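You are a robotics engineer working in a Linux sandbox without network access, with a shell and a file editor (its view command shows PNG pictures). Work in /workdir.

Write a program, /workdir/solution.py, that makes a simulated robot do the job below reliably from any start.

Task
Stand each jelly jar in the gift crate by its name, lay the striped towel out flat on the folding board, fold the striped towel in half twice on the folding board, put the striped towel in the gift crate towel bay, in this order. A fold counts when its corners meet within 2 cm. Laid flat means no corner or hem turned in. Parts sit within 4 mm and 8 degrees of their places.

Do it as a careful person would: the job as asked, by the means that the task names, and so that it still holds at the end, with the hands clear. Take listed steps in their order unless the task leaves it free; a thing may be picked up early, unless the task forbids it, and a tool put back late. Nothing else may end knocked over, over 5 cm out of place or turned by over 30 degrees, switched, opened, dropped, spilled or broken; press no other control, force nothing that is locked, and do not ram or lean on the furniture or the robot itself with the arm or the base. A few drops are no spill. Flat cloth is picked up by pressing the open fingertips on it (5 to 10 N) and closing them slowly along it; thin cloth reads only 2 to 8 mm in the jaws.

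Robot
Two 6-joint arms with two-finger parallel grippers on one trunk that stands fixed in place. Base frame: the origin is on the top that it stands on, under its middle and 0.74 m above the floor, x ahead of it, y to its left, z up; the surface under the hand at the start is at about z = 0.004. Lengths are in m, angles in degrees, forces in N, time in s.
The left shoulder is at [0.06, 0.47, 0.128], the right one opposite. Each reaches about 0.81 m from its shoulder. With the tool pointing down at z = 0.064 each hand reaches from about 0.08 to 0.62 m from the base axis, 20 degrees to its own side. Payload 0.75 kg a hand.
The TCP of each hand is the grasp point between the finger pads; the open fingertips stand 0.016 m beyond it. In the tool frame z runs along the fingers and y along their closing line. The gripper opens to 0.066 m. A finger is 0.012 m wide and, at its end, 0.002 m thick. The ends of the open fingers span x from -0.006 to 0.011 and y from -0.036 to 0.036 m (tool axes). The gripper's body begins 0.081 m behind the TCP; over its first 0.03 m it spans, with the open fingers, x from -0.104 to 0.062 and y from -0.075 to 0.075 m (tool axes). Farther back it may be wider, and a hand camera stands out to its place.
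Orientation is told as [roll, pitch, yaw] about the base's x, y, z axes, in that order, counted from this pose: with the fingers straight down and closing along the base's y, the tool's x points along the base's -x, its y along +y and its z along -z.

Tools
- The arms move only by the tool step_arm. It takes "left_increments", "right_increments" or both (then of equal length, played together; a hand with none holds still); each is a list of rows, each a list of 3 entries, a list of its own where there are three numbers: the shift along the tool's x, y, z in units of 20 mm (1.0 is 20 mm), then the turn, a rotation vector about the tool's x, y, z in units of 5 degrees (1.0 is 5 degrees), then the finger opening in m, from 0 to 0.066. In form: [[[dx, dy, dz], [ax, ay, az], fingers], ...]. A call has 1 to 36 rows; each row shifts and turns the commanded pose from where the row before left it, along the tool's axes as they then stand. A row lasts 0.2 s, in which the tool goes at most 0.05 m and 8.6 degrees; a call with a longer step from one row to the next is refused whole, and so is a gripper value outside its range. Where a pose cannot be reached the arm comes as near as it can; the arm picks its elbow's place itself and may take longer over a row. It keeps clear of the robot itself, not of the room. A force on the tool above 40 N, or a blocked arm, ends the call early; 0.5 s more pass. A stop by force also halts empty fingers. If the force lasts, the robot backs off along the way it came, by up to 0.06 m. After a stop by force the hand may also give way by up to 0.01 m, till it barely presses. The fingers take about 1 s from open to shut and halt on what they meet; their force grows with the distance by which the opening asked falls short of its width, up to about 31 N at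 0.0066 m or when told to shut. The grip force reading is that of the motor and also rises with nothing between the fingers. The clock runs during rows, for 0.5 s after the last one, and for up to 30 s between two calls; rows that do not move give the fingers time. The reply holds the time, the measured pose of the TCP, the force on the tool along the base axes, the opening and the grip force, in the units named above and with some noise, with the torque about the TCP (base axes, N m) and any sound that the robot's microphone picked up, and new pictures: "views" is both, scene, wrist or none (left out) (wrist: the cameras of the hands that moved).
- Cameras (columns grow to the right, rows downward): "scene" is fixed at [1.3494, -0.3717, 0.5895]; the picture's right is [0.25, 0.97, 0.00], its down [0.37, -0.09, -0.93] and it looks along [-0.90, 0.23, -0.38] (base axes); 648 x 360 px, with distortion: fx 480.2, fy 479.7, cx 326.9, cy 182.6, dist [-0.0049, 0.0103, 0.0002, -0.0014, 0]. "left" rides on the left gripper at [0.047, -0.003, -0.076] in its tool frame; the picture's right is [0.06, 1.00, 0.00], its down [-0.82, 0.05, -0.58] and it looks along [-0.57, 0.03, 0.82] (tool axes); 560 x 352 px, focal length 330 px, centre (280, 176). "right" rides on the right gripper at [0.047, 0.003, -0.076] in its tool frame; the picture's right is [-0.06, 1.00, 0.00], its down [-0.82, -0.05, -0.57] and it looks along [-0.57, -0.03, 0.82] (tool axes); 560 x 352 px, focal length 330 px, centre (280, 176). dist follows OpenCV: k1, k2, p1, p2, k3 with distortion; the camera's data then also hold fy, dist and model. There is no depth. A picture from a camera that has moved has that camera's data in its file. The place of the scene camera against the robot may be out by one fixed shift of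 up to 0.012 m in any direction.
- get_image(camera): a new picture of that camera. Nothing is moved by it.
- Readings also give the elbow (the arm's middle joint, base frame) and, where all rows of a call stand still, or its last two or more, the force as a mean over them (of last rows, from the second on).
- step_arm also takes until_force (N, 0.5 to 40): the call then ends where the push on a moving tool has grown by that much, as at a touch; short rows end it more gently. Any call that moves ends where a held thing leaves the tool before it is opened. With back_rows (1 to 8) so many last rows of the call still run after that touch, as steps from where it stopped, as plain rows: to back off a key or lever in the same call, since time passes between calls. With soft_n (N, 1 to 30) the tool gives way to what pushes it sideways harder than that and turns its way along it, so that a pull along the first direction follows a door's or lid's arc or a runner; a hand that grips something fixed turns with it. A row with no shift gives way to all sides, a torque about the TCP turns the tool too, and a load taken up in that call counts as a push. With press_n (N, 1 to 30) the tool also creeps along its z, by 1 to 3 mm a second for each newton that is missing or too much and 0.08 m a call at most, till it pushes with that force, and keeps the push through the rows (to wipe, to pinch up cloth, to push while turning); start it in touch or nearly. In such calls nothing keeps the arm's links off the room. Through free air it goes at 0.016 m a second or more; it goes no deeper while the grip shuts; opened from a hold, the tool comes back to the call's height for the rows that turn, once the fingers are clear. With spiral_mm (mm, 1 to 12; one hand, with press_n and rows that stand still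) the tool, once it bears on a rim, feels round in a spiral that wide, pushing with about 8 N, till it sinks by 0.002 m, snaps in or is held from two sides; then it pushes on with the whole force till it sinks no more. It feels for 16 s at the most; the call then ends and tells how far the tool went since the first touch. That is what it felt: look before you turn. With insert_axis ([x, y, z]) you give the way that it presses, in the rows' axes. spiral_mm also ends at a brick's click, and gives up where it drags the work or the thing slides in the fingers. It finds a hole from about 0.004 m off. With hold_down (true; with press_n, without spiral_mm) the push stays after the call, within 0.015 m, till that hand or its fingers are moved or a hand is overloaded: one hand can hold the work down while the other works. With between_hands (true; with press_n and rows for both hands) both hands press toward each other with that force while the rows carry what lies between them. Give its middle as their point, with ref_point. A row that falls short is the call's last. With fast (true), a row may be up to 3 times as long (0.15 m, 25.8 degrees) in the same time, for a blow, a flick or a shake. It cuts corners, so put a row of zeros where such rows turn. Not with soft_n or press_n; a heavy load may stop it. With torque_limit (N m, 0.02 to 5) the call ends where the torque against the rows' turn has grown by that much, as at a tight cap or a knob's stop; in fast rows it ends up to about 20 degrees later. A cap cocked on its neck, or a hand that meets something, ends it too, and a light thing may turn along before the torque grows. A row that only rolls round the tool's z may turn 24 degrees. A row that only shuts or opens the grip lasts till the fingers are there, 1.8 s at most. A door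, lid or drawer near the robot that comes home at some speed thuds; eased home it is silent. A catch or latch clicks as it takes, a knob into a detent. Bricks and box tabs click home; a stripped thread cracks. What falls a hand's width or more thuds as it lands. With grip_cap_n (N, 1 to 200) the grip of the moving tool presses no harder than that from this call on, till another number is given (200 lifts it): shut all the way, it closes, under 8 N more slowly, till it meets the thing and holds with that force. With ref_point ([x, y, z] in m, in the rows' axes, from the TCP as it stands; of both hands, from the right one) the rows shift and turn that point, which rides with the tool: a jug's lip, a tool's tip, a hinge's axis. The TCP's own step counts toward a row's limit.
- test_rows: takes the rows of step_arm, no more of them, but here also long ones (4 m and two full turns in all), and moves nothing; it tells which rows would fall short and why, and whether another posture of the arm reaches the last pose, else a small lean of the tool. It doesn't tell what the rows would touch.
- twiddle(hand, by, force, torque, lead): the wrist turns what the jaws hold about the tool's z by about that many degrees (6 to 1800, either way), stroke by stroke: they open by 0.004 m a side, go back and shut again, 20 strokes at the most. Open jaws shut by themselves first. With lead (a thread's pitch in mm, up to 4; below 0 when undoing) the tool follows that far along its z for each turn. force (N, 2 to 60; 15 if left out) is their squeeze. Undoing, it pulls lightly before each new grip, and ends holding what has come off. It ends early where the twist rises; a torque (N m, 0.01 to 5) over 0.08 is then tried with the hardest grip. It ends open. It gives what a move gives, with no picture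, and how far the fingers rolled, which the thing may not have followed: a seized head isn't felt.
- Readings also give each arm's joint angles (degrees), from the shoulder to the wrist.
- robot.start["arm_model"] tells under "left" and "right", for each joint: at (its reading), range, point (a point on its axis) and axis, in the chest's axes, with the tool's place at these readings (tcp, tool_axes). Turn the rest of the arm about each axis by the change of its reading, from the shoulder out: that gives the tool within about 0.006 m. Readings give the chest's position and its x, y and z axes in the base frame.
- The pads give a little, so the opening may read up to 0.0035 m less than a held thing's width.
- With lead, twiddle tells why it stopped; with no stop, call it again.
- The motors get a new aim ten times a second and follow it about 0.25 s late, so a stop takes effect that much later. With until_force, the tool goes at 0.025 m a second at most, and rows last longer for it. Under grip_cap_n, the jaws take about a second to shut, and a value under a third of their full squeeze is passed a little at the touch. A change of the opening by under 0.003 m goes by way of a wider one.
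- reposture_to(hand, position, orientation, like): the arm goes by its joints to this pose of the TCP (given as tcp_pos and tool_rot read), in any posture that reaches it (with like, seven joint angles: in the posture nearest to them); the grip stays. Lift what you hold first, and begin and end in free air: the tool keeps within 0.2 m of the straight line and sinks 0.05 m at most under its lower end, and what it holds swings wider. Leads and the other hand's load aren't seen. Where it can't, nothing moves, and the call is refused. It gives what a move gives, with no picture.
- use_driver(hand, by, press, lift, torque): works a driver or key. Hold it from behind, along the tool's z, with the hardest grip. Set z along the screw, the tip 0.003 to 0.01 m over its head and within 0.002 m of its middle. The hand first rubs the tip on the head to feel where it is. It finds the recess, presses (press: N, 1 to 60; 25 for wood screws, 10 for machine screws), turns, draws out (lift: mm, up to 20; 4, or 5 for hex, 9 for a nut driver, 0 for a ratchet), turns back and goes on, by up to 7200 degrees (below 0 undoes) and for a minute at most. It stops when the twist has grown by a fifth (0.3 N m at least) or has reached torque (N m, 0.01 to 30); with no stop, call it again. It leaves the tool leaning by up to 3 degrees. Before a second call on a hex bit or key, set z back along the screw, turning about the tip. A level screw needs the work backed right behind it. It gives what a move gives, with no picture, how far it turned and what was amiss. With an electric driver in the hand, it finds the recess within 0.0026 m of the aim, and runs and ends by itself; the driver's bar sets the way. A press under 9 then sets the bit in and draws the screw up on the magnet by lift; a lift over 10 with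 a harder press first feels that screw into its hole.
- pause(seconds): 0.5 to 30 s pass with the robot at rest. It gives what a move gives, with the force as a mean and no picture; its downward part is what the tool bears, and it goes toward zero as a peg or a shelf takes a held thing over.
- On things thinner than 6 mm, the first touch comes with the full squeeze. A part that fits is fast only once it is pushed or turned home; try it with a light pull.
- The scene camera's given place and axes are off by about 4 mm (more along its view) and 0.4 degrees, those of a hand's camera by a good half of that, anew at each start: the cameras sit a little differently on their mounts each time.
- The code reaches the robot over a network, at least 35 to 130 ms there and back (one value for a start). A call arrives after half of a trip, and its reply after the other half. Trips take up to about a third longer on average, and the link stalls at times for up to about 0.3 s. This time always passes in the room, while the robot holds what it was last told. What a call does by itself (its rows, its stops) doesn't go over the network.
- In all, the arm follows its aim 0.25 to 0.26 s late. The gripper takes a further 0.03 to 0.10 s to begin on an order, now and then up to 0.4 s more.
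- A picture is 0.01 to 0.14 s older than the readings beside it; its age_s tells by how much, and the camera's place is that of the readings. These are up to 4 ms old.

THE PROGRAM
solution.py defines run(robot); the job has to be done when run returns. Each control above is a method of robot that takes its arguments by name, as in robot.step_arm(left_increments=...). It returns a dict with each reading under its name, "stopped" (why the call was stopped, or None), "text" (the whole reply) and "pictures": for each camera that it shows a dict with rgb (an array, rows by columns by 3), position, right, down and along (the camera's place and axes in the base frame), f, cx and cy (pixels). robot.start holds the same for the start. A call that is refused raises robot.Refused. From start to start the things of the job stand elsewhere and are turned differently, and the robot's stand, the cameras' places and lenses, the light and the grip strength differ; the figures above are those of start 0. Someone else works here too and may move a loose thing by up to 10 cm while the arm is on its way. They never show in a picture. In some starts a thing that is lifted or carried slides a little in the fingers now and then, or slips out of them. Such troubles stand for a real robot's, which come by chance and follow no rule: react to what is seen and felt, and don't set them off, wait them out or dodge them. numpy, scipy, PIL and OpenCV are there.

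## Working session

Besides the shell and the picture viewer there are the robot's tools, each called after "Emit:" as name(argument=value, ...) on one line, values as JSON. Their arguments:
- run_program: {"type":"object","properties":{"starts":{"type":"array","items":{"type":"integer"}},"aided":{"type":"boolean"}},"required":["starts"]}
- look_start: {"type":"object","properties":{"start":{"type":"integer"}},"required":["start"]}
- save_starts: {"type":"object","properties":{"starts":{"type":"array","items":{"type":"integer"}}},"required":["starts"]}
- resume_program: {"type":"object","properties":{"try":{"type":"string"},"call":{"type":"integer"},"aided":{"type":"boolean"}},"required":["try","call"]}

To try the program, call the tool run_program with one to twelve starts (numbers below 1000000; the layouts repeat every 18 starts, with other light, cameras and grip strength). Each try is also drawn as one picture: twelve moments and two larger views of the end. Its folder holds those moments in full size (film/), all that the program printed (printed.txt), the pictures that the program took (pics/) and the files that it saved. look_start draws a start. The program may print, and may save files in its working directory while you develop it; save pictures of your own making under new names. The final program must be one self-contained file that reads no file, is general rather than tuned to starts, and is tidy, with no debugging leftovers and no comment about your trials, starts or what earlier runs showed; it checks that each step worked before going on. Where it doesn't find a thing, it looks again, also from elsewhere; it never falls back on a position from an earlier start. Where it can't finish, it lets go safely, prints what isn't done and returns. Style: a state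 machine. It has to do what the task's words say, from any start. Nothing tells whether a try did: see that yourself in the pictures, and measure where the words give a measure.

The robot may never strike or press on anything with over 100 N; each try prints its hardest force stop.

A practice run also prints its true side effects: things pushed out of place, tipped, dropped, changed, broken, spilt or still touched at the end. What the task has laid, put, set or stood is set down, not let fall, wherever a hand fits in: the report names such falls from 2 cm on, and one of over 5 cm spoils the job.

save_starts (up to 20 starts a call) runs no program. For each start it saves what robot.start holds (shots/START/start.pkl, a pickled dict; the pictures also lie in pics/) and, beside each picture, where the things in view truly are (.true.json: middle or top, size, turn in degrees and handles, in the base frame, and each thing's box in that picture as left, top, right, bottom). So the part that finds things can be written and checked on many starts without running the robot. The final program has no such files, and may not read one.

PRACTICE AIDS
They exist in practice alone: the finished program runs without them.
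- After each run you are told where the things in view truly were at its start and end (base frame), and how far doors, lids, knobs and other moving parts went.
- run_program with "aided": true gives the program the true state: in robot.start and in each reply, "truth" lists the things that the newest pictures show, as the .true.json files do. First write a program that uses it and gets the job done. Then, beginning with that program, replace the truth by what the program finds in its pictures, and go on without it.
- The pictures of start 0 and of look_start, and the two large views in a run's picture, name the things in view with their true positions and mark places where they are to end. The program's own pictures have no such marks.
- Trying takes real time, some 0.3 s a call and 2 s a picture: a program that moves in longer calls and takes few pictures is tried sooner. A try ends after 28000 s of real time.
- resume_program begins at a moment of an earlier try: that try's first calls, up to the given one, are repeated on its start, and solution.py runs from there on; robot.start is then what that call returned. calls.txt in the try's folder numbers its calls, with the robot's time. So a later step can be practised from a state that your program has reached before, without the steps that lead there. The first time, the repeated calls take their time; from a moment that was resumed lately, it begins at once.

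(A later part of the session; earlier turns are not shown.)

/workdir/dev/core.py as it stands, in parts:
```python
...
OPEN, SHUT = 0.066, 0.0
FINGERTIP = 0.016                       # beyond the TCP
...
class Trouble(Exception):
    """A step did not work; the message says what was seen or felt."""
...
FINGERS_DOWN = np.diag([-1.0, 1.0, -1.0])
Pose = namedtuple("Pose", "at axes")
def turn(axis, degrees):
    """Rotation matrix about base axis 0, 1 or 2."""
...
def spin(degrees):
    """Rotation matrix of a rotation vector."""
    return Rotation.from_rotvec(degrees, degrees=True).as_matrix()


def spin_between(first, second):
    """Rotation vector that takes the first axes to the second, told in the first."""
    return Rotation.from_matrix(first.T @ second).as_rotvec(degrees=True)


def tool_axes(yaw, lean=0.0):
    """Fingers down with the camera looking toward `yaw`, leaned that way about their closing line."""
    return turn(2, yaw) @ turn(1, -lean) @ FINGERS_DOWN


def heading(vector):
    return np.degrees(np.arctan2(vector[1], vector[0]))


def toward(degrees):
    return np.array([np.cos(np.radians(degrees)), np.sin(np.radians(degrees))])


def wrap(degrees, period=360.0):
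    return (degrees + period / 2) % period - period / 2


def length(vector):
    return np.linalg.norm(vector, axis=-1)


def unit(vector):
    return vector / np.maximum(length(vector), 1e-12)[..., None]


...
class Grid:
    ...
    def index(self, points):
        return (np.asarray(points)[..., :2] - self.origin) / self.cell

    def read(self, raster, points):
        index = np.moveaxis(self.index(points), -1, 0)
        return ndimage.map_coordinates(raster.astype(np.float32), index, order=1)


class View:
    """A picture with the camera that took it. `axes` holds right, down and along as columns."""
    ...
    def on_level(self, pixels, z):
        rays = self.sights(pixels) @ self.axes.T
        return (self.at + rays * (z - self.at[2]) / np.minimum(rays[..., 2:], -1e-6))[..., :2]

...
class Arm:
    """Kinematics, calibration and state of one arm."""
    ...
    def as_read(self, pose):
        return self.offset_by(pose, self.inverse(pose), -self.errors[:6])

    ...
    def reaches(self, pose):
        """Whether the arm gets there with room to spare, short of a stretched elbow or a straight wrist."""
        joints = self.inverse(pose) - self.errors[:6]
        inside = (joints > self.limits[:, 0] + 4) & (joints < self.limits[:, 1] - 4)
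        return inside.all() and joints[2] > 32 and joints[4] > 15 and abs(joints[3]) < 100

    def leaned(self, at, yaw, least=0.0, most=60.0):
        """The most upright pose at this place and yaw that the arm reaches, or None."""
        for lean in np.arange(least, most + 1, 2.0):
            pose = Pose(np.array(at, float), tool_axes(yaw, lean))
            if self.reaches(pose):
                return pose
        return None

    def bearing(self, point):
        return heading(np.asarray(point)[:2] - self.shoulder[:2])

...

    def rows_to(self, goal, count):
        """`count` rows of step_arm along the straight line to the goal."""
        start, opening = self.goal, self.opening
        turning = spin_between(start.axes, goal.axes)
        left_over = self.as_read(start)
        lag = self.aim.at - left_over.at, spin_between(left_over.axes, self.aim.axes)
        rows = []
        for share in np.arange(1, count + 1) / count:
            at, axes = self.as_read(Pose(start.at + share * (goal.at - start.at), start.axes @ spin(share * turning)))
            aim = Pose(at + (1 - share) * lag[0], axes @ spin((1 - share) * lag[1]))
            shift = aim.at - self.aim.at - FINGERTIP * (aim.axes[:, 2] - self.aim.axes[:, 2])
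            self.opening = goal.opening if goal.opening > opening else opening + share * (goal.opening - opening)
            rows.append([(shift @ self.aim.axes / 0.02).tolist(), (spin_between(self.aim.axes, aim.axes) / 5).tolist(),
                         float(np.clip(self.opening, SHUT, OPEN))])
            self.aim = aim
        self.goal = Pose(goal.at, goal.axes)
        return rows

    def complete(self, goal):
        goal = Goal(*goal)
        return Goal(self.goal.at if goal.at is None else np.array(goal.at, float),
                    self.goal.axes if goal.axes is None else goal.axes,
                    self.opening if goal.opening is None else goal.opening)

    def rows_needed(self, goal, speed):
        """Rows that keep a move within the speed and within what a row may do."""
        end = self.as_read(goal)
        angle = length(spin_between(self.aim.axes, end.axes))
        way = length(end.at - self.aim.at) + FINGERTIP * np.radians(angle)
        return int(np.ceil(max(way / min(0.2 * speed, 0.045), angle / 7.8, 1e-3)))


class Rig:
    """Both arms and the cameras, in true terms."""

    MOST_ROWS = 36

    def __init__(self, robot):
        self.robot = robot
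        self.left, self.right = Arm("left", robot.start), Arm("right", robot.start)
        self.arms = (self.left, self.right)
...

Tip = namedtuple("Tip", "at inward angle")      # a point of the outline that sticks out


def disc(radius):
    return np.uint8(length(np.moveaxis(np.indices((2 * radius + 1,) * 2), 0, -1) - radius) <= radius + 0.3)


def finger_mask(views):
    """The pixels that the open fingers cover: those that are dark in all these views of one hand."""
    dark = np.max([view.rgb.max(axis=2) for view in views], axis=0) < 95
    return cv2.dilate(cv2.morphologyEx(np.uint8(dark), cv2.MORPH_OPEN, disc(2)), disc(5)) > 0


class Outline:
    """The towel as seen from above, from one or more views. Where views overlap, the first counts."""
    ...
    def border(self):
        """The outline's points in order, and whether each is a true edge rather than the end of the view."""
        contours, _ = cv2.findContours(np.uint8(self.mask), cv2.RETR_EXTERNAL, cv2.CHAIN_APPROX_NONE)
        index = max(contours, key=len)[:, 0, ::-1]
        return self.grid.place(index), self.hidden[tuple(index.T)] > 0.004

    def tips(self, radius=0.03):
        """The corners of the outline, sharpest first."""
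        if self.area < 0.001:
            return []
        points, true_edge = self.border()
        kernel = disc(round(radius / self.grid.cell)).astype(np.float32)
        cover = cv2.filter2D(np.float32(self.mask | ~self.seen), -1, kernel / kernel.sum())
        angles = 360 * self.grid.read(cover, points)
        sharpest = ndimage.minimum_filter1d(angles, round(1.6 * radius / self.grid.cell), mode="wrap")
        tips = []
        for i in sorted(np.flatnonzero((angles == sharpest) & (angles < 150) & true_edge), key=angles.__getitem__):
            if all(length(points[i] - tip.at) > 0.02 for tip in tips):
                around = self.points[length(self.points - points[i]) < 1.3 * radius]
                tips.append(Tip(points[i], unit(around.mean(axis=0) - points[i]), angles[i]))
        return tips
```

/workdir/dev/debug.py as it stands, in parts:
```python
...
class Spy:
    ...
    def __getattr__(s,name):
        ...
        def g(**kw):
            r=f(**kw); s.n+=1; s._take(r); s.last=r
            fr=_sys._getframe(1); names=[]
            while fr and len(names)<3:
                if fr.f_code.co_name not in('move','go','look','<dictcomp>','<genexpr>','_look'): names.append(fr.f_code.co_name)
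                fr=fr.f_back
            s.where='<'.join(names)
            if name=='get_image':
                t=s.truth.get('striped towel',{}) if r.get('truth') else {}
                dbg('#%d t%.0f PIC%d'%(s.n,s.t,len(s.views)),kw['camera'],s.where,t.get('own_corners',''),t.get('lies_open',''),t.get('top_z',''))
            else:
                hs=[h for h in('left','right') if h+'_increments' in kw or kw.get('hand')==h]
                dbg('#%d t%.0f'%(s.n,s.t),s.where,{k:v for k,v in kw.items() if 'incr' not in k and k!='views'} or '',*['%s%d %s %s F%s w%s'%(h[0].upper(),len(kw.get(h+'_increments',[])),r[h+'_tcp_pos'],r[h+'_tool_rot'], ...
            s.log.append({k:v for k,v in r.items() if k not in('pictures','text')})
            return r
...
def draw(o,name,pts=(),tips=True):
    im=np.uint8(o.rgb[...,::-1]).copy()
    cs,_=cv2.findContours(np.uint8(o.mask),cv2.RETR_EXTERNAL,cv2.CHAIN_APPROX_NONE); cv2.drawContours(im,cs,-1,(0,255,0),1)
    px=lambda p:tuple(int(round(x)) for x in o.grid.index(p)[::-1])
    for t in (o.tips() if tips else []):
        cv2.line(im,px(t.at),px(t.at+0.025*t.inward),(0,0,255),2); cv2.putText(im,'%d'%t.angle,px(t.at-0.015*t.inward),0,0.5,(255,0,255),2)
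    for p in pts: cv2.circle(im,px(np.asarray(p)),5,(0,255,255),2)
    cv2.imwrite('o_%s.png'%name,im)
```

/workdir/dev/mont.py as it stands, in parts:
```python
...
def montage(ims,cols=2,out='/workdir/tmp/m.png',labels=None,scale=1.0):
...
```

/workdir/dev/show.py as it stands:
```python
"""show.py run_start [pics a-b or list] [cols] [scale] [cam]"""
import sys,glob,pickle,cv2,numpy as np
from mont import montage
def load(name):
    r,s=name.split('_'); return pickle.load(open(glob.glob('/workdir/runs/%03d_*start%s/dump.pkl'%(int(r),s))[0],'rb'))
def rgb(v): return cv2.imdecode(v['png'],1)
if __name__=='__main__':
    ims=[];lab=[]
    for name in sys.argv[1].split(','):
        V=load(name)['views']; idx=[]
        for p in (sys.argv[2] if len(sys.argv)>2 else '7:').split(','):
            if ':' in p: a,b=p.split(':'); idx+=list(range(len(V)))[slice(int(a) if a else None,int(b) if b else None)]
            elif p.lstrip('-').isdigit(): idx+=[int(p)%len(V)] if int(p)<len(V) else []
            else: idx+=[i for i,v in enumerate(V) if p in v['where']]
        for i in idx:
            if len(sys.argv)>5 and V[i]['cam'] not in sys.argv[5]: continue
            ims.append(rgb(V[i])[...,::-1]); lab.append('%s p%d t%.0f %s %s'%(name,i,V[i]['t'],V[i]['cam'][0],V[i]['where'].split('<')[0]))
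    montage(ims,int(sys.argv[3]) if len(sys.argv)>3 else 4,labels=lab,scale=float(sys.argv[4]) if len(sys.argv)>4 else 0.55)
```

View /workdir/start0/pics/000_scene.png

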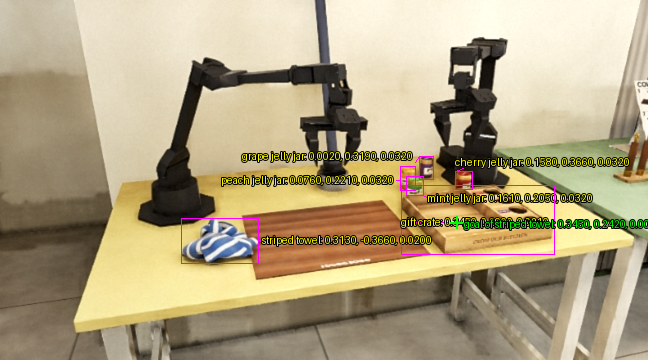

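```bash
cd /workdir/dev; python3 show.py 8_2 7: 4 0.6; cat ../runs/008_start2/dbg.txt | cut -c1-260 | tail -90
```

```text
#1 t0 PIC0 scene survey<run<run [[0.235, -0.59, 0.01], [0.293, -0.526, 0.001], [0.381, -0.439, 0.001], [0.393, -0.586, 0.041]] 0.3 0.048
#2 t2 survey<run<run  L7 [0.3311, 0.3611, 0.2646] [-0.5, -0.4, -29.6] F[7.4, -3.4, 4.0] w0.0659 R7 [0.3301, -0.36, 0.2639] [0.2, 0.1, 29.7] F[8.5, 4.7, 5.7] w0.0659 
#3 t5 survey<run<run  L11 [0.3293, 0.066, 0.215] [0.0, -0.1, -104.6] F[-8.6, 12.6, -6.3] w0.0659 
#4 t5 PIC1 left survey<run<run [[0.235, -0.59, 0.01], [0.293, -0.526, 0.001], [0.381, -0.439, 0.001], [0.393, -0.586, 0.041]] 0.3 0.048
#5 t7 survey<run<run  L6 [0.2388, 0.0103, 0.1606] [0.1, -14.0, -75.2] F[6.9, -12.9, 1.8] w0.0659 
#6 t7 PIC2 left survey<run<run [[0.235, -0.59, 0.01], [0.293, -0.526, 0.001], [0.381, -0.439, 0.001], [0.393, -0.586, 0.041]] 0.3 0.048
#7 t9 survey<run<run  L5 [0.1939, 0.084, 0.2644] [0.6, 1.0, -60.1] F[0.3, 0.2, -5.3] w0.0659 
#8 t9 PIC3 left survey<run<run [[0.235, -0.59, 0.01], [0.293, -0.526, 0.001], [0.381, -0.439, 0.001], [0.393, -0.586, 0.041]] 0.3 0.048
#9 t11 survey<run<run  L8 [0.329, 0.3597, 0.2651] [-0.4, -0.1, -30.1] F[5.5, -2.8, 3.9] w0.0659 
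#10 t13 survey<run<run  R8 [0.2405, -0.176, 0.2604] [-0.2, 24.7, -15.2] F[-6.4, -8.2, -4.6] w0.0659 
#11 t13 PIC4 right survey<run<run [[0.235, -0.59, 0.01], [0.293, -0.526, 0.001], [0.381, -0.439, 0.001], [0.393, -0.586, 0.041]] 0.3 0.048
#12 t17 survey<run<run  R16 [0.2895, -0.4363, 0.1703] [-0.6, -15.8, 90.4] F[1.4, 1.7, 3.6] w0.0659 
#13 t17 PIC5 right survey<run<run [[0.235, -0.59, 0.01], [0.293, -0.526, 0.001], [0.381, -0.439, 0.001], [0.393, -0.586, 0.041]] 0.3 0.048
#14 t20 survey<run<run  R11 [0.2936, -0.2416, 0.2647] [-0.4, 34.7, 149.2] F[-2.7, -8.3, -5.1] w0.0659 
#15 t20 PIC6 right survey<run<run [[0.235, -0.59, 0.01], [0.293, -0.526, 0.001], [0.381, -0.439, 0.001], [0.393, -0.586, 0.041]] 0.3 0.048
#16 t24 survey<run<run  R16 [0.3307, -0.3581, 0.2643] [0.3, 0.0, 30.8] F[8.1, 3.5, 4.2] w0.0659 
board Frame(centre=array([ 0.3025, -0.1985]), yaw=np.float64(-0.46081817671560643)) [160, 120, 86, 101, 99, 131, 64] [ 1.3241  0.4724 -0.1898 -1.6174 -0.748   2.3631 -0.176   0.0991  0.0594 -0.0006  0.0026  0.0015] [ 0.7291 -0.1539  0.7923 -2.9099  1.5     0.1
#17 t27 peek<spread<run  R9 [0.3511, -0.5383, 0.2169] [4.9, 33.2, -12.5] F[-10.0, 2.6, -4.3] w0.0659 
#18 t27 PIC7 right peek<spread<run [[0.235, -0.59, 0.01], [0.293, -0.526, 0.001], [0.381, -0.439, 0.001], [0.393, -0.586, 0.041]] 0.3 0.048
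#19 t30 pinch<spread<run  R8 [0.2675, -0.5838, 0.0417] [1.1, -3.9, 8.5] F[1.5, -0.3, 3.4] w0.0355 
#20 t31 settle<pinch<spread  R1 [0.2647, -0.5862, 0.0408] [0.5, -3.1, 9.0] F[1.0, -0.3, 3.3] w0.0355 
#21 t32 pinch<spread<run  R4 [0.2632, -0.5879, 0.016] [0.0, -2.9, 8.1] F[-6.6, 1.7, 35.1] w0.0359 
pressed [(array([-0.5661, -0.3051, -4.4413]), array([-6.6,  1.7, 35.1]))]
#22 t33 pinch<spread<run  R8 [0.263, -0.5865, 0.0164] [0.1, -2.8, 8.3] F[-1.0, -2.3, 2.8] w0.0335 stopped in row 1 (right hand): the force on the tool passed its limit at 49 N (the readings are from after the stop); the commanded pose is now the measured one s
#23 t35 pinch<spread<run  R3 [0.2633, -0.585, 0.0161] [0.5, -3.0, 8.3] F[-0.2, 0.9, 3.6] w0.0016  stops so far: 1, the hardest at 49 N
pinched [(array([-0.6066,  2.7279, -4.38  ]), 0.0016, 0)]
#24 t38 spread<run<run  R15 [0.3062, -0.5221, 0.4387] [0.2, -53.3, 19.3] F[0.8, 4.7, -8.4] w0.0016  stops so far: 1, the hardest at 49 N
#25 t38 PIC8 scene spread<run<run [[0.294, -0.521, 0.408], [0.281, -0.571, 0.259], [0.392, -0.468, 0.078], [0.291, -0.597, 0.179]] 0.14 0.453
#26 t43 spread<run<run  R19 [0.2785, -0.0188, 0.0234] [2.1, -0.8, 62.9] F[-5.6, -11.7, 0.7] w0.0016  stops so far: 1, the hardest at 49 N
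#27 t43 PIC9 scene spread<run<run [[0.275, -0.046, 0.021], [0.296, -0.179, 0.017], [0.36, -0.327, 0.005], [0.283, -0.282, 0.005]] 0.41 0.046
#28 t45 release<spread<run  R3 [0.2788, -0.0175, 0.0232] [2.1, -1.0, 62.9] F[-4.9, -10.3, 1.4] w0.0343  stops so far: 1, the hardest at 49 N
#29 t46 release<spread<run  R2 [0.2759, -0.0161, 0.0806] [2.3, 0.3, 63.3] F[1.4, -0.4, -5.5] w0.0343  stops so far: 1, the hardest at 49 N
#30 t48 peek<spread<run  R10 [0.3039, -0.3401, 0.2412] [3.2, 33.7, 27.5] F[4.9, 3.2, -1.1] w0.0655  stops so far: 1, the hardest at 49 N
#31 t48 PIC10 right peek<spread<run [[0.265, 0.013, 0.005], [0.297, -0.179, 0.015], [0.361, -0.328, 0.005], [0.282, -0.281, 0.005]] 0.43 0.036
span 0.3108640804539117 [0.3545 0.1614 0.0089 0.0862] [0.0437 0.1513 0.3106 0.2521]
#32 t51 pinch<spread<run  R9 [0.3709, -0.2986, 0.0419] [0.4, -3.0, 64.0] F[0.0, 2.2, 3.7] w0.0351  stops so far: 1, the hardest at 49 N
#33 t53 pinch<spread<run  R4 [0.375, -0.2977, 0.022] [-0.6, -3.9, 63.7] F[-2.6, -1.2, 28.2] w0.0351  stops so far: 1, the hardest at 49 N
pressed [(array([4.9707, 2.462 , 1.3679]), array([-2.6, -1.2, 28.2]))]
#34 t56 pinch<spread<run  R8 [0.3759, -0.2947, 0.0221] [-0.8, -4.4, 63.8] F[-7.4, -0.9, 20.9] w0.002  stops so far: 1, the hardest at 49 N
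pinched [(array([5.9522, 5.6573, 1.384 ]), 0.002, 0)]
#35 t60 spread<run<run  R16 [0.3045, -0.5235, 0.4371] [0.8, -53.2, 18.9] F[0.7, 5.2, -8.5] w0.002  stops so far: 1, the hardest at 49 N
#36 t60 PIC11 scene spread<run<run [[0.321, -0.534, 0.045], [0.316, -0.5, 0.127], [0.294, -0.52, 0.401], [0.298, -0.529, 0.262]] 0.07 0.434
#37 t65 spread<run<run  R19 [0.2797, -0.017, 0.0253] [2.1, -1.0, 62.9] F[-4.8, -12.1, 3.7] w0.002  stops so far: 1, the hardest at 49 N
#38 t65 PIC12 scene spread<run<run [[0.266, -0.383, 0.005], [0.284, -0.233, 0.01], [0.271, -0.046, 0.019], [0.339, -0.093, 0.005]] 0.38 0.03
#39 t67 release<spread<run  R3 [0.2782, -0.0132, 0.025] [2.2, -1.6, 63.0] F[-2.0, -4.3, 3.4] w0.0347  stops so far: 1, the hardest at 49 N
#40 t68 release<spread<run  R2 [0.2768, -0.0142, 0.0783] [2.3, 0.4, 63.4] F[0.6, 0.3, -4.9] w0.0351  stops so far: 1, the hardest at 49 N
#41 t70 peek<spread<run  R10 [0.3034, -0.3399, 0.2381] [3.2, 34.2, 27.6] F[3.2, 1.8, -3.0] w0.0659  stops so far: 1, the hardest at 49 N
#42 t70 PIC13 right peek<spread<run [[0.266, -0.383, 0.005], [0.284, -0.233, 0.01], [0.275, -0.017, 0.046], [0.34, -0.093, 0.005]] 0.38 0.046
span 0.3590562390651583 [0.0089 0.1548 0.369  0.304 ] [0.3561 0.206  0.0106 0.0903]
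#43 t73 peek<spread<run  L9 [0.2557, 0.0351, 0.1597] [-1.9, 15.7, -67.7] F[-8.4, 17.0, -4.5] w0.0659  stops so far: 1, the hardest at 49 N
#44 t73 PIC14 left peek<spread<run [[0.266, -0.383, 0.005], [0.284, -0.233, 0.01], [0.275, -0.017, 0.046], [0.34, -0.093, 0.005]] 0.38 0.046
#45 t76 pinch<spread<run  L11 [0.292, -0.0309, 0.0466] [-1.3, 0.7, -44.0] F[1.0, -1.6, 4.0] w0.0351 R11 [0.2679, -0.3515, 0.041] [-1.0, -3.0, 84.1] F[0.5, 1.8, 3.8] w0.0355  stops so far: 1, the hardest at 49 N
#46 t77 settle<pinch<spread  L1 [0.2938, -0.0285, 0.0424] [-1.1, 1.1, -43.0] F[0.8, -2.5, 3.5] w0.0351  stops so far: 1, the hardest at 49 N
#47 t79 pinch<spread<run  L4 [0.2959, -0.0307, 0.0266] [-1.4, 0.1, -42.9] F[-1.4, 2.8, 1.2] w0.0351 R4 [0.2727, -0.3497, 0.0229] [-1.8, -3.3, 83.9] F[-1.3, -1.0, 4.4] w0.0355 stopped in row 4 (right hand): the force on the tool passed its limit at 46 N (the re
pressed [(array([6.3407, 2.5268, 2.232 ]), array([-1.3, -1. ,  4.4])), (array([ 0.7579, -2.4307,  2.9708]), array([-1.4,  2.8,  1.2]))]
#48 t82 pinch<spread<run  L8 [0.296, -0.0303, 0.0274] [-1.4, 0.1, -42.9] F[3.0, -3.5, 1.5] w0.0035 R8 [0.2731, -0.3498, 0.0229] [-1.8, -3.3, 83.9] F[-3.9, -0.5, 2.3] w0.0023  stops so far: 2, the hardest at 49 N
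pinched [(array([6.7253, 2.4293, 2.2372]), 0.0023, 0), (array([ 0.8769, -2.0347,  3.7833]), 0.0035, 0)]
#49 t84 spread<run<run  L8 [0.2277, -0.0073, 0.2504] [-0.6, -19.2, -80.3] F[4.8, -11.6, 4.7] w0.0031 R8 [0.2578, -0.357, 0.2557] [0.0, -22.9, 79.4] F[-1.4, 2.4, -5.4] w0.0023  stops so far: 2, the hardest at 49 N
#50 t85 settle<spread<run  L1 [0.2236, -0.0064, 0.2536] [-1.4, -19.3, -80.9] F[0.8, -4.0, -2.9] w0.0031 R1 [0.2579, -0.3553, 0.2635] [-0.9, -23.8, 79.9] F[-0.5, 2.2, -5.2] w0.0023  stops so far: 2, the hardest at 49 N
#51 t86 spread<run<run  R3 [0.2587, -0.3786, 0.2675] [-1.6, -24.3, 80.1] F[5.0, 4.3, 2.5] w0.0023  stops so far: 2, the hardest at 49 N
#52 t86 PIC15 scene spread<run<run [[0.256, -0.395, 0.257], [0.239, -0.229, 0.095], [0.233, 0.013, 0.237], [0.257, -0.133, 0.083]] 0.16 0.262
#53 t90 spread<run<run  L11 [0.4112, -0.0171, 0.0394] [-2.3, -4.5, -71.4] F[-13.0, 16.0, -0.4] w0.0031 R11 [0.4516, -0.3728, 0.0383] [-0.1, -3.9, 68.1] F[-9.0, -0.8, 1.1] w0.0023  stops so far: 2, the hardest at 49 N
#54 t90 PIC16 scene spread<run<run [[0.447, -0.387, 0.038], [0.304, -0.228, 0.014], [0.416, 0.007, 0.022], [0.287, -0.133, 0.006]] 0.42 0.038
#55 t91 release<spread<run  R3 [0.4529, -0.3742, 0.0383] [-0.3, -3.7, 68.0] F[-9.7, -0.7, 1.5] w0.0351  stops so far: 2, the hardest at 49 N
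#56 t92 release<spread<run  R2 [0.4508, -0.3742, 0.0975] [0.6, -3.2, 68.3] F[0.3, -0.6, -5.5] w0.0351  stops so far: 2, the hardest at 49 N
#57 t95 peek<spread<run  R9 [0.2347, -0.2482, 0.2944] [3.4, 24.1, 20.6] F[0.8, -0.8, -6.4] w0.0659  stops so far: 2, the hardest at 49 N
#58 t95 PIC17 right peek<spread<run [[0.435, -0.382, 0.021], [0.304, -0.226, 0.015], [0.417, 0.007, 0.022], [0.288, -0.133, 0.005]] 0.41 0.033
apex Tip(at=array([ 0.2985, -0.2305]), inward=array([0.998 , 0.0633]), angle=np.float32(123.53553)) 0.0910630637695132 [0.2039 0.0071 0.2655 0.0981] [0.3572 0.225  0.0346 0.1606]
#59 t97 pinch<spread<run  R9 [0.3336, -0.2162, 0.054] [3.7, -1.2, 1.4] F[1.3, 1.5, 3.8] w0.0355  stops so far: 2, the hardest at 49 N
#60 t98 settle<pinch<spread  R1 [0.3287, -0.2194, 0.0418] [3.4, -0.3, 1.1] F[0.4, 1.9, 4.4] w0.0355  stops so far: 2, the hardest at 49 N
#61 t100 pinch<spread<run  R4 [0.3313, -0.217, 0.0223] [4.0, -1.0, 0.9] F[-3.3, -1.0, 22.5] w0.0347  stops so far: 2, the hardest at 49 N
pressed [(array([ 2.2227,  3.0464, -0.4262]), array([-3.3, -1. , 22.5]))]
#62 t107 pinch<spread<run  R8 [0.3342, -0.2175, 0.0224] [4.0, -1.7, 0.9] F[-2.1, -3.3, 18.4] w0.0043  stops so far: 2, the hardest at 49 N
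pinched [(array([ 5.3242,  2.6563, -0.3278]), 0.0043, 0)]
#63 t108 spread<run<run  L11 [0.4125, -0.0178, 0.0576] [-2.5, -4.1, -71.3] F[9.7, -13.0, -2.5] w0.0031 R11 [0.33, -0.2192, 0.046] [2.6, 0.7, 1.4] F[0.5, 1.4, 3.7] w0.0 stopped in row 3 (right hand): the held thing left the tool; the commanded pose is now the m
#64 t111 spread<run<run  R11 [0.1676, -0.3223, 0.3149] [2.3, -21.9, 59.2] F[-1.3, 2.0, -5.3] w0.0  stops so far: 2, the hardest at 49 N
#65 t111 PIC18 scene spread<run<run [[0.424, -0.377, 0.021], [0.296, -0.218, 0.014], [0.417, 0.007, 0.042], [0.291, -0.124, 0.006]] 0.4 0.053
#66 t116 spread<run<run  L20 [0.4159, -0.0325, 0.0509] [-1.1, -11.2, -50.8] F[0.8, -1.9, 2.7] w0.0031 R20 [0.4133, -0.3233, 0.0241] [1.5, -2.2, 47.9] F[-8.9, -2.2, 1.0] w0.0  stops so far: 2, the hardest at 49 N
#67 t116 PIC19 scene spread<run<run [[0.301, -0.154, 0.019], [0.195, -0.131, 0.005], [0.413, -0.01, 0.032], [0.259, -0.04, 0.032]] 0.27 0.051
#68 t118 release<spread<run  L3 [0.4158, -0.0322, 0.0498] [-1.1, -11.1, -50.8] F[-1.5, 1.4, -0.4] w0.0351 R3 [0.4144, -0.323, 0.0241] [1.5, -2.2, 47.9] F[-9.0, -2.7, 1.1] w0.0351  stops so far: 2, the hardest at 49 N
#69 t119 release<spread<run  L2 [0.4138, -0.0302, 0.1146] [-1.2, -10.7, -51.2] F[-10.7, 13.8, -1.6] w0.0351 R2 [0.4135, -0.3224, 0.0845] [2.2, -1.5, 48.2] F[-0.4, 1.2, -5.5] w0.0351  stops so far: 2, the hardest at 49 N
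#70 t122 spread<run<run  L12 [0.3259, 0.3666, 0.273] [-2.5, -1.4, -31.2] F[7.4, -2.5, 4.1] w0.0659  stops so far: 2, the hardest at 49 N
#71 t125 peek<spread<run  R8 [0.3071, -0.3191, 0.3361] [1.2, 12.5, 90.3] F[-0.7, -1.7, -7.2] w0.0659  stops so far: 2, the hardest at 49 N
#72 t125 PIC20 right peek<spread<run [[0.3, -0.154, 0.02], [0.195, -0.131, 0.005], [0.401, -0.009, 0.028], [0.259, -0.04, 0.032]] 0.29 0.04
#73 t125 PIC21 scene run<run<<module> [[0.3, -0.154, 0.02], [0.195, -0.131, 0.005], [0.401, -0.009, 0.028], [0.259, -0.04, 0.032]] 0.29 0.04
real time 367
```

View /workdir/tmp/m.png

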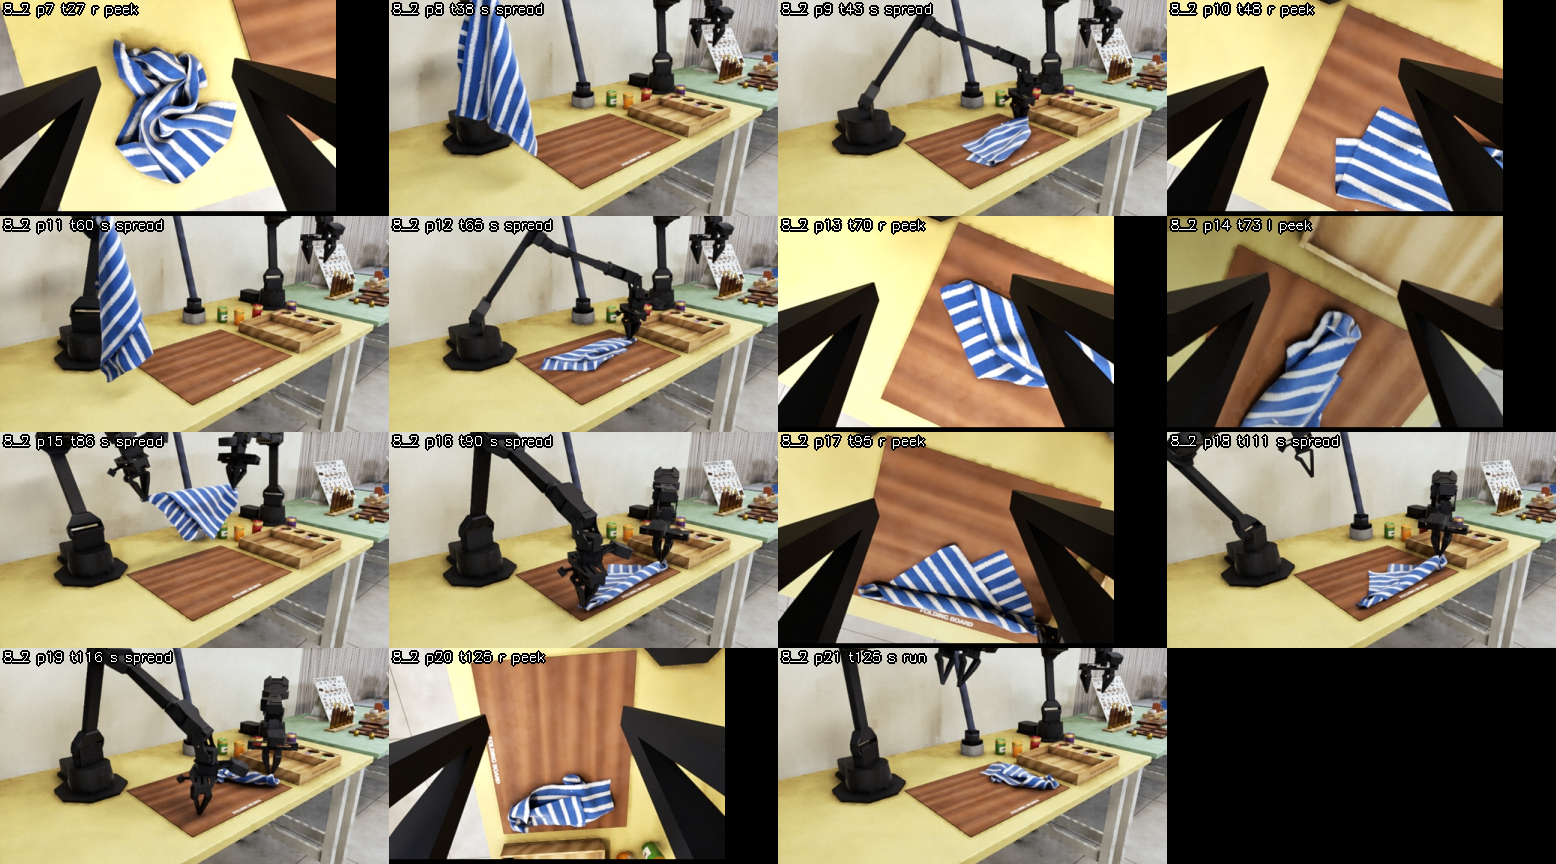

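```bash
cd /workdir/dev; python3 -c "
import pickle
s=pickle.load(open('../shots/0/start.pkl','rb'))
print(s['arm_model']['left']['range'], s['arm_model']['right']['range'])
print(s.keys())
"; grep -h "stopped" ../runs/00[78]*/dbg.txt | sed 's/.*stopped/stopped/' | cut -c1-330 | sed 's/[0-9]\+/N/g' | sort | uniq -c | sort -rn | head; grep -h "press_n" ../runs/007_start1/dbg.txt | cut -c1-500 | head -8; python3 show.py 8_8,8_4 peek 5 0.55
```

```text
[[-175.0, 175.0], [-104.0, 70.0], [0.0, 0.0], [2.0, 178.0], [-175.0, 175.0], [-105.0, 126.0], [-175.0, 175.0]] [[-175.0, 175.0], [-104.0, 70.0], [0.0, 0.0], [2.0, 178.0], [-175.0, 175.0], [-105.0, 126.0], [-175.0, 175.0]]
dict_keys(['stopped', 'text', 'time', 'left_tcp_pos', 'left_tool_rot', 'left_ft_force', 'left_torque', 'left_grip_width', 'left_gripper_force', 'left_joint angles', 'left_elbow', 'right_tcp_pos', 'right_tool_rot', 'right_ft_force', 'right_torque', 'right_grip_width', 'right_gripper_force', 'right_joint angles', 'right_elbow', 'chest position', 'chest axes', 'pictures', 'arm_model'])
      9 stopped in row N (right hand): the force on the tool passed its limit at N N (the readings are from after the stop); the commanded pose is now the measured one stops so far: N, the hardest at N N
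      3 stopped in row N (right hand): the held thing left the tool; the commanded pose is now the measured one
      2 stopped in row N (right hand): the held thing left the tool; the commanded pose is now the measured one left hand out of reach, approached as far as the arm can: row N (row N: the arm is stretched; short by N.N m and N.N degrees) stops so far: N, the hardest at N N
      1 stopped in row N (right hand): the held thing left the tool; the commanded pose is now the measured one stops so far: N, the hardest at N N
      1 stopped in row N (left hand): the held thing left the tool; the commanded pose is now the measured one
      1 stopped in row N (left hand): the force on the tool passed its limit at N N (the readings are from after the stop); the commanded pose is now the measured one stops so far: N, the hardest at N N
#22 t31 pinch<run<run {'press_n': 7} R4 [0.4836, -0.3081, 0.02] [-0.3, -2.3, 51.4] F[0.8, -0.6, 13.8] w0.0357 
#24 t34 pinch<run<run {'press_n': 7} R8 [0.4813, -0.3031, 0.0198] [-0.5, -2.4, 52.2] F[2.7, 1.0, 2.7] w0.0052 stopped in row 5 (right hand): the held thing left the tool; the commanded pose is now the measured one
#34 t51 pinch<run<run {'press_n': 7} L4 [0.3069, -0.1052, 0.0293] [-1.8, -11.9, -79.1] F[-5.8, 14.2, 7.9] w0.0345 
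#36 t54 pinch<run<run {'press_n': 7} L8 [0.3108, -0.1076, 0.0294] [-1.3, -12.8, -79.0] F[6.6, -11.8, 10.9] w0.0075 
#48 t72 pinch<run<run {'press_n': 7} R4 [0.3126, -0.2291, 0.0214] [-1.5, -2.1, 82.7] F[-2.8, -1.5, 12.4] w0.0348 
#50 t76 pinch<run<run {'press_n': 7} R8 [0.3138, -0.231, 0.0218] [-1.3, -2.0, 82.5] F[-0.7, 0.2, 10.3] w0.0017 
```

View /workdir/tmp/m.png

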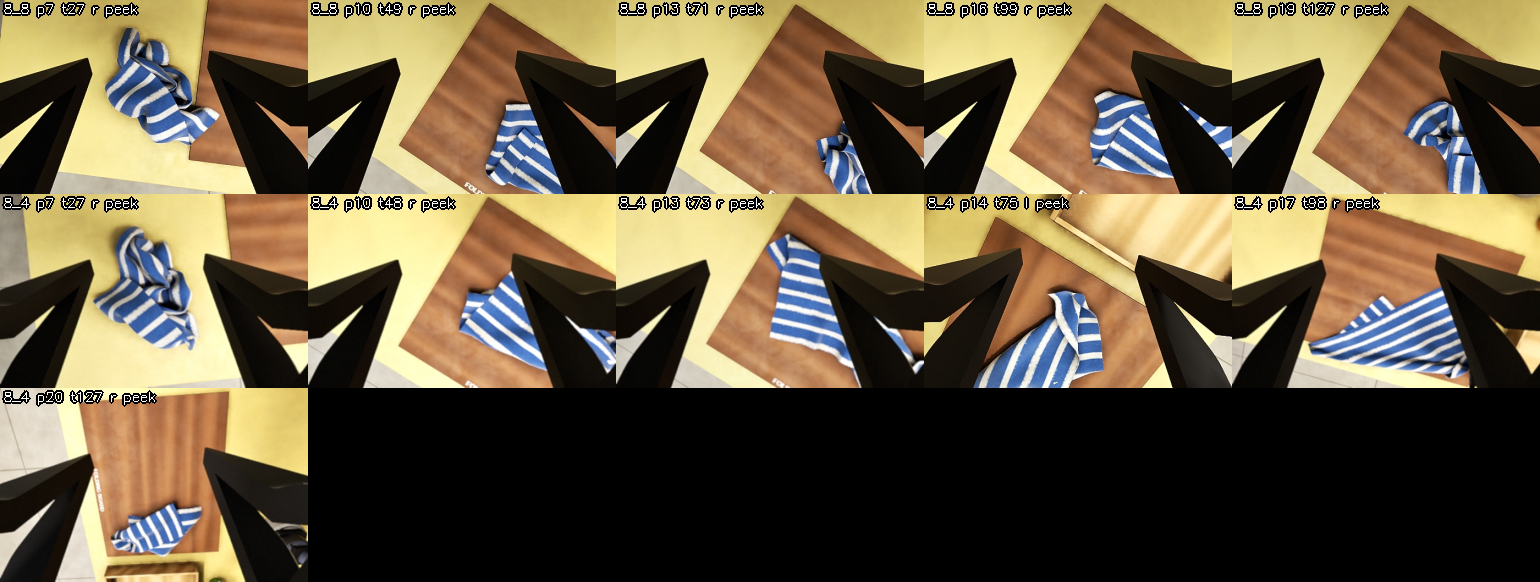

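```bash
cd /workdir/dev; python3 - <<'E'
import re
p='parts/10_geometry.py'; s=open(p).read()
s=s.replace('''def tool_axes(yaw, lean=0.0):
    """Fingers down with the camera looking toward `yaw`, leaned that way about their closing line."""
    return turn(2, yaw) @ turn(1, -lean) @ FINGERS_DOWN
''','''def tool_axes(yaw, lean=0.0, way=None):
    """Fingers down with the camera looking toward `yaw`, then leaned to point toward `way` (or `yaw`)."""
    x, y = lean * toward(yaw if way is None else way)
    return spin([y, -x, 0]) @ turn(2, yaw) @ FINGERS_DOWN


def yaw_and_lean(axes):
    """The yaw of tool axes, and their lean as a vector over the table."""
    lean = unit(axes[:2, 2]) * np.degrees(np.arccos(np.clip(-axes[2, 2], -1, 1)))
    return heading(-(spin([-lean[1], lean[0], 0]) @ axes)[:, 0]), lean
''')
open(p,'w').write(s)
p='parts/20_arm.py'; s=open(p).read()
a=s.index('    def leaned('); b=s.index('    def bearing(')
s=s[:a]+'''    def upright(self, at, yaw, least=0.0):
        """The pose at this place and yaw that leans no farther away from the shoulder than it has to."""
        for lean in np.arange(least, 81, 2.0):
            pose = Pose(np.array(at, float), tool_axes(yaw, lean, self.bearing(at)))
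            if self.reaches(pose):
                return pose
        raise Trouble(f"the {self.name} hand does not reach {np.round(at, 2)}")

    def level(self, at, yaw, most):
        """The most upright pose at this place and yaw that has both fingertips equally high, or None."""
        for lean in sorted(np.arange(-most, most + 1, 2.0), key=abs):
            pose = Pose(np.array(at, float), tool_axes(yaw, lean))
            if self.reaches(pose):
                return pose
        return None

    def roll(self, at, yaw):
        """About how far the wrist is turned from its middle at this place and yaw."""
        return wrap(yaw - self.bearing(at))

'''+s[b:]
a=s.index('    def rows_to('); b=s.index('    def complete(')
s=s[:a]+'''    def between(self, start, end, share):
        """A pose on the straight way between two others, which does not turn the wrist through its stop."""
        (yaw, lean), (end_yaw, end_lean) = yaw_and_lean(start.axes), yaw_and_lean(end.axes)
        yaw += share * (self.roll(end.at, end_yaw) - self.roll(start.at, yaw)
                        + wrap(self.bearing(end.at) - self.bearing(start.at)))
        lean = lean + share * (end_lean - lean)
        return Pose(start.at + share * (end.at - start.at), tool_axes(yaw, length(lean), heading(lean)))

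    def rows_to(self, goal, count):
        """`count` rows of step_arm along the straight way to the goal."""
        start, opening = self.goal, self.opening
        left_over = self.as_read(start)
        lag = self.aim.at - left_over.at, spin_between(left_over.axes, self.aim.axes)
        rows = []
        for share in np.arange(1, count + 1) / count:
            at, axes = self.as_read(self.between(start, goal, share))
            aim = Pose(at + (1 - share) * lag[0], axes @ spin((1 - share) * lag[1]))
            shift = aim.at - self.aim.at - FINGERTIP * (aim.axes[:, 2] - self.aim.axes[:, 2])
            self.opening = goal.opening if goal.opening > opening else opening + share * (goal.opening - opening)
            rows.append([(shift @ self.aim.axes / 0.02).tolist(), (spin_between(self.aim.axes, aim.axes) / 5).tolist(),
                         float(np.clip(self.opening, SHUT, OPEN))])
            self.aim = aim
        self.goal = Pose(goal.at, goal.axes)
        return rows

'''+s[b:]
a=s.index('        end = self.as_read(goal)'); b=s.index('class Rig')
s=s[:a]+'''        poses = [self.aim] + [self.as_read(self.between(self.goal, goal, share)) for share in np.arange(1, 7) / 6]
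        angle = 6 * max(length(spin_between(a.axes, b.axes)) for a, b in zip(poses, poses[1:]))
        way = 6 * max(length(a.at - b.at) for a, b in zip(poses, poses[1:])) + FINGERTIP * np.radians(angle)
        return int(np.ceil(max(way / min(0.2 * speed, 0.045), angle / 7.8, 1e-3)))


'''+s[b:]
open(p,'w').write(s)
E
python3 - <<'E'
# rows_needed: the lag between aim and goal is spread over all rows, so count it once
p='/workdir/dev/parts/20_arm.py'; s=open(p).read()
a=s.index('        poses = [self.aim] +'); b=s.index('        return int(np.ceil(max(way')
s=s[:a]+'''        poses = [self.aim] + [self.as_read(self.between(self.goal, goal, share)) for share in np.arange(7) / 6]
        angles, ways = np.array([(length(spin_between(a.axes, b.axes)), length(a.at - b.at))
                                 for a, b in zip(poses, poses[1:])]).T
        angle = angles[0] + 6 * angles[1:].max()
        way = ways[0] + 6 * ways[1:].max() + FINGERTIP * np.radians(angle)
'''+s[b:]
open(p,'w').write(s)
p='/workdir/dev/parts/40_outline.py'; s=open(p).read()
s=s.replace('''Tip = namedtuple("Tip", "at inward angle")      # a point of the outline that sticks out
''','''# A point of the outline that sticks out. `flaw` tells in degrees how far it is from a true corner of the
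# towel, which is square and has one edge, the long one, along the stripes.
Tip = namedtuple("Tip", "at inward angle flaw long_edge")
''')
a=s.index('    def tips(')
s=s[:a]+'''    def stripes(self, point, radius):
        """Heading of the stripes around a point, and how well they agree on it (0 to 1)."""
        whiteness = ndimage.gaussian_filter(np.minimum((self.rgb[..., 0] + 4) / (self.rgb[..., 2] + 4), 1), 1.0)
        near = (length(self.grid.points() - point) < radius) & (cv2.erode(np.uint8(self.mask), disc(4)) > 0)
        along_x, along_y = (slope[near] for slope in np.gradient(whiteness))
        slopes = (along_x + 1j * along_y) ** 2
        return np.degrees(np.angle(slopes.sum())) / 2 + 90, abs(slopes.sum()) / max(abs(slopes).sum(), 1e-9)

    def tips(self, radius=0.025):
        """The corners of the outline, best first."""
        if self.area < 0.001:
            return []
        points, true_edge = self.border()
        kernel = disc(round(radius / self.grid.cell)).astype(np.float32)
        cover = cv2.filter2D(np.float32(self.mask | ~self.seen), -1, kernel / kernel.sum())
        angles = 360 * self.grid.read(cover, points)
        sharpest = ndimage.minimum_filter1d(angles, round(1.6 * radius / self.grid.cell), mode="wrap")
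        tips = []
        for i in sorted(np.flatnonzero((angles == sharpest) & (angles < 155) & true_edge), key=angles.__getitem__):
            if all(length(points[i] - tip.at) > 0.02 for tip in tips):
                tips.append(self.tip(np.roll(points, -i, axis=0)))
        return sorted(tips, key=lambda tip: tip.flaw)

    def tip(self, points):
        """The tip at the first of the outline's points, from the straight lines of its two edges."""
        middles, ways, bends = [], [], []
        for side in (points[:60], points[:-61:-1]):
            away = np.maximum.accumulate(length(side - points[0]))
            edge = side[(away > 0.006) & (away < 0.036)] if away[-1] > 0.012 else side
            way, across = np.linalg.svd(edge - edge.mean(axis=0), full_matrices=False)[2]
            middles.append(edge.mean(axis=0))
            ways.append(way * np.sign(way @ (middles[-1] - points[0])))
            bends.append(np.std(edge @ across))
        angle = abs(wrap(heading(ways[0]) - heading(ways[1])))
        at = middles[0] + ways[0] * np.linalg.lstsq(np.transpose([ways[0], -ways[1]]), middles[1] - middles[0])[0][0]
        blunt = length(at - points[0])
        at = at if blunt < 0.006 else points[0]
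        inward = unit(unit(middles[0] - at) + unit(middles[1] - at))
        stripes, clear = self.stripes(at + 0.02 * inward, 0.028)
        askew = [abs(wrap(heading(way) - stripes, 180)) for way in ways]
        flaw = 0.7 * abs(angle - 90) + min(askew) + 60 * (1 - clear) + 5000 * sum(bends) + 1000 * min(blunt, 0.01)
        return Tip(at, inward, angle, flaw, ways[int(np.argmin(askew))])
'''
open(p,'w').write(s)
p='/workdir/dev/debug.py'; s=open(p).read()
s=s.replace("cv2.putText(im,'%d'%t.angle,px(t.at-0.015*t.inward),0,0.5,(255,0,255),2)","cv2.line(im,px(t.at),px(t.at+0.03*t.long_edge),(0,255,255),2); cv2.putText(im,'%d'%t.flaw,px(t.at-0.02*t.inward),0,0.6,(255,0,255),2)")
open(p,'w').write(s)
E
cat > t3.py <<'E'
import sys,glob,pickle,types
from core import *
from show import load,rgb
from mont import montage
def views_of(name):
    D=load(name); st=D['start']; arms={n:Arm(n,st) for n in('left','right')}; V=[]
    for v in D['views']:
        w=View.__new__(View); w.__dict__.update(v['view']); w.told=Pose(*w.told); w.rgb=rgb(v)[...,::-1].copy(); w.arm=arms.get(v['cam']); w.rec=v; V.append(w)
    for a in arms.values():
        m=[w for w in V if w.arm is a][:3]
        if len(m)==3: a.fingers=finger_mask(m)
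    return V
def drawn(o,pts=()):
    im=np.uint8(o.rgb[...,::-1]).copy()
    cs,_=cv2.findContours(np.uint8(o.mask),cv2.RETR_EXTERNAL,cv2.CHAIN_APPROX_NONE); cv2.drawContours(im,cs,-1,(0,255,0),1)
    px=lambda p:tuple(int(round(x)) for x in o.grid.index(p)[::-1])
    for t in o.tips():
        cv2.line(im,px(t.at),px(t.at+0.025*t.inward),(0,0,255),2); cv2.line(im,px(t.at),px(t.at+0.03*t.long_edge),(0,255,255),2); cv2.putText(im,'%d'%t.flaw,px(t.at-0.02*t.inward),0,0.7,(255,0,255),2)
    for p in pts: cv2.circle(im,px(np.asarray(p)),5,(0,255,255),2)
    return im
if __name__=='__main__':
    ims=[]
    import time
    for n in '8_2 8_4 8_8 8_14 8_17'.split():
        for w in views_of(n):
            if 'peek' in w.rec['where'] and len(ims)<24:
                t=w.rec['truth'].get('striped towel'); C=np.array(t['own_corners']); t0=time.time()
                o=Outline([w],w.on_level([[280,176]],0.006)[0],0.2); ims.append(drawn(o,C)); dt=time.time()-t0
    print(dt); montage(ims,6,scale=0.65)
E
python3 build.py && python3 t3.py
```

```text
0.049189090728759766
```

View /workdir/tmp/m.png

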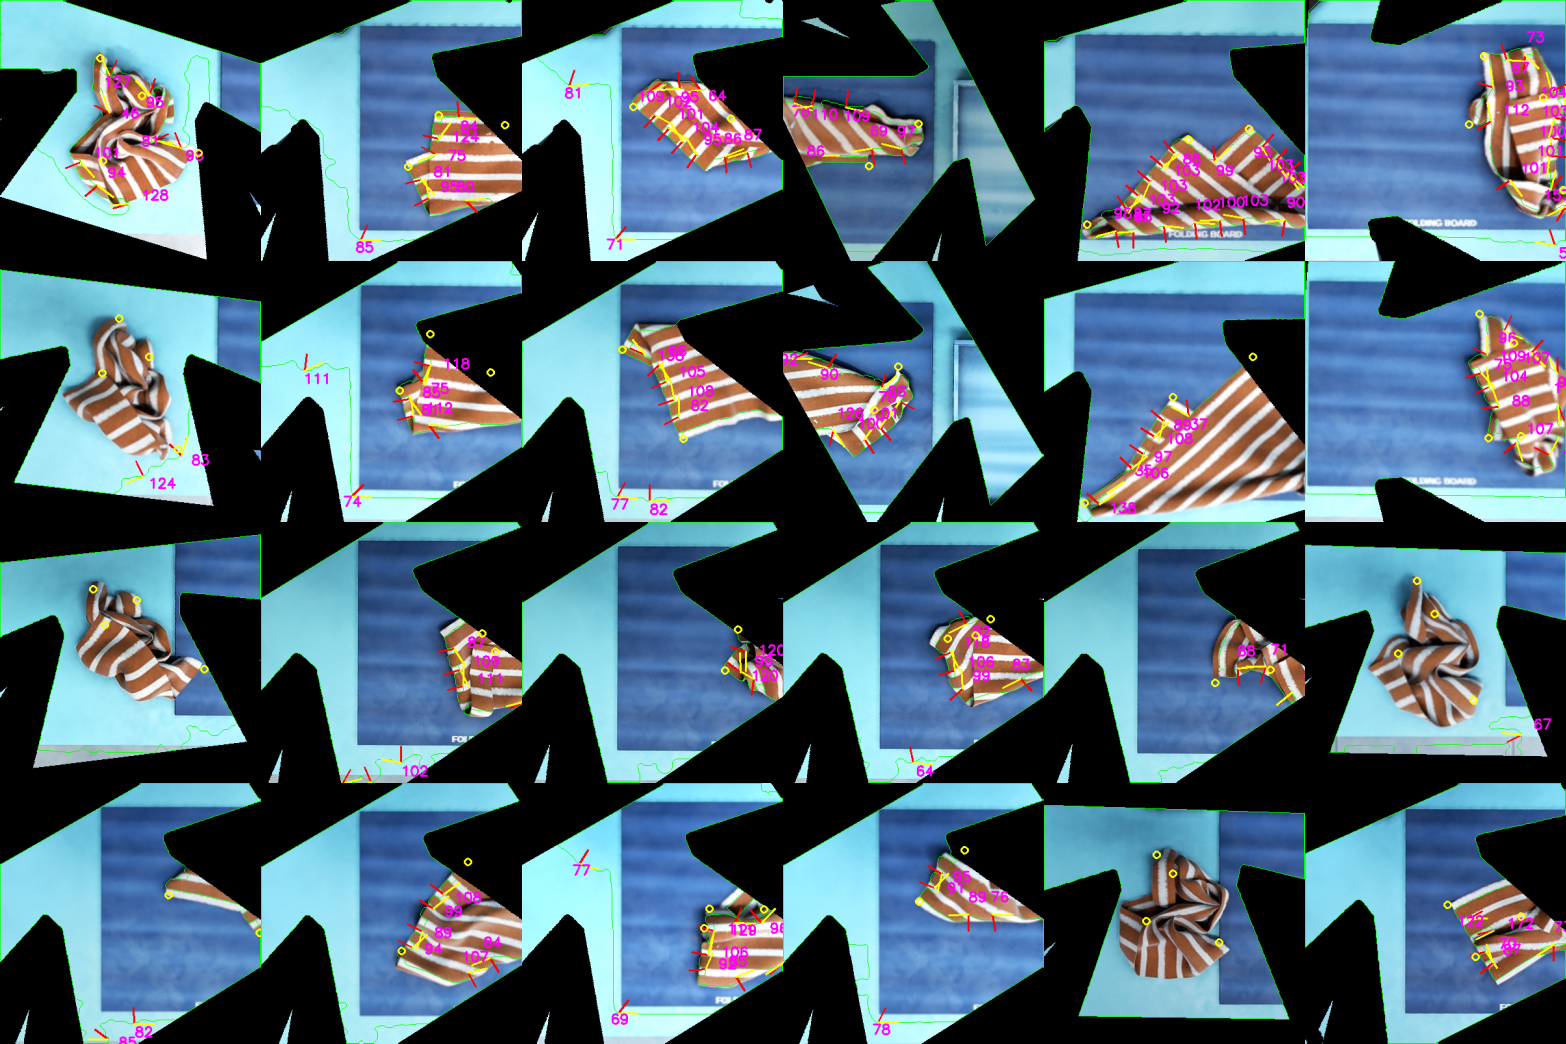

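```bash
cd /workdir/dev; sed -i 's/w.rgb=rgb(v)\[...,::-1\].copy()/w.rgb=rgb(v)/' t3.py; python3 t3.py
```

```text
0.04049253463745117
```

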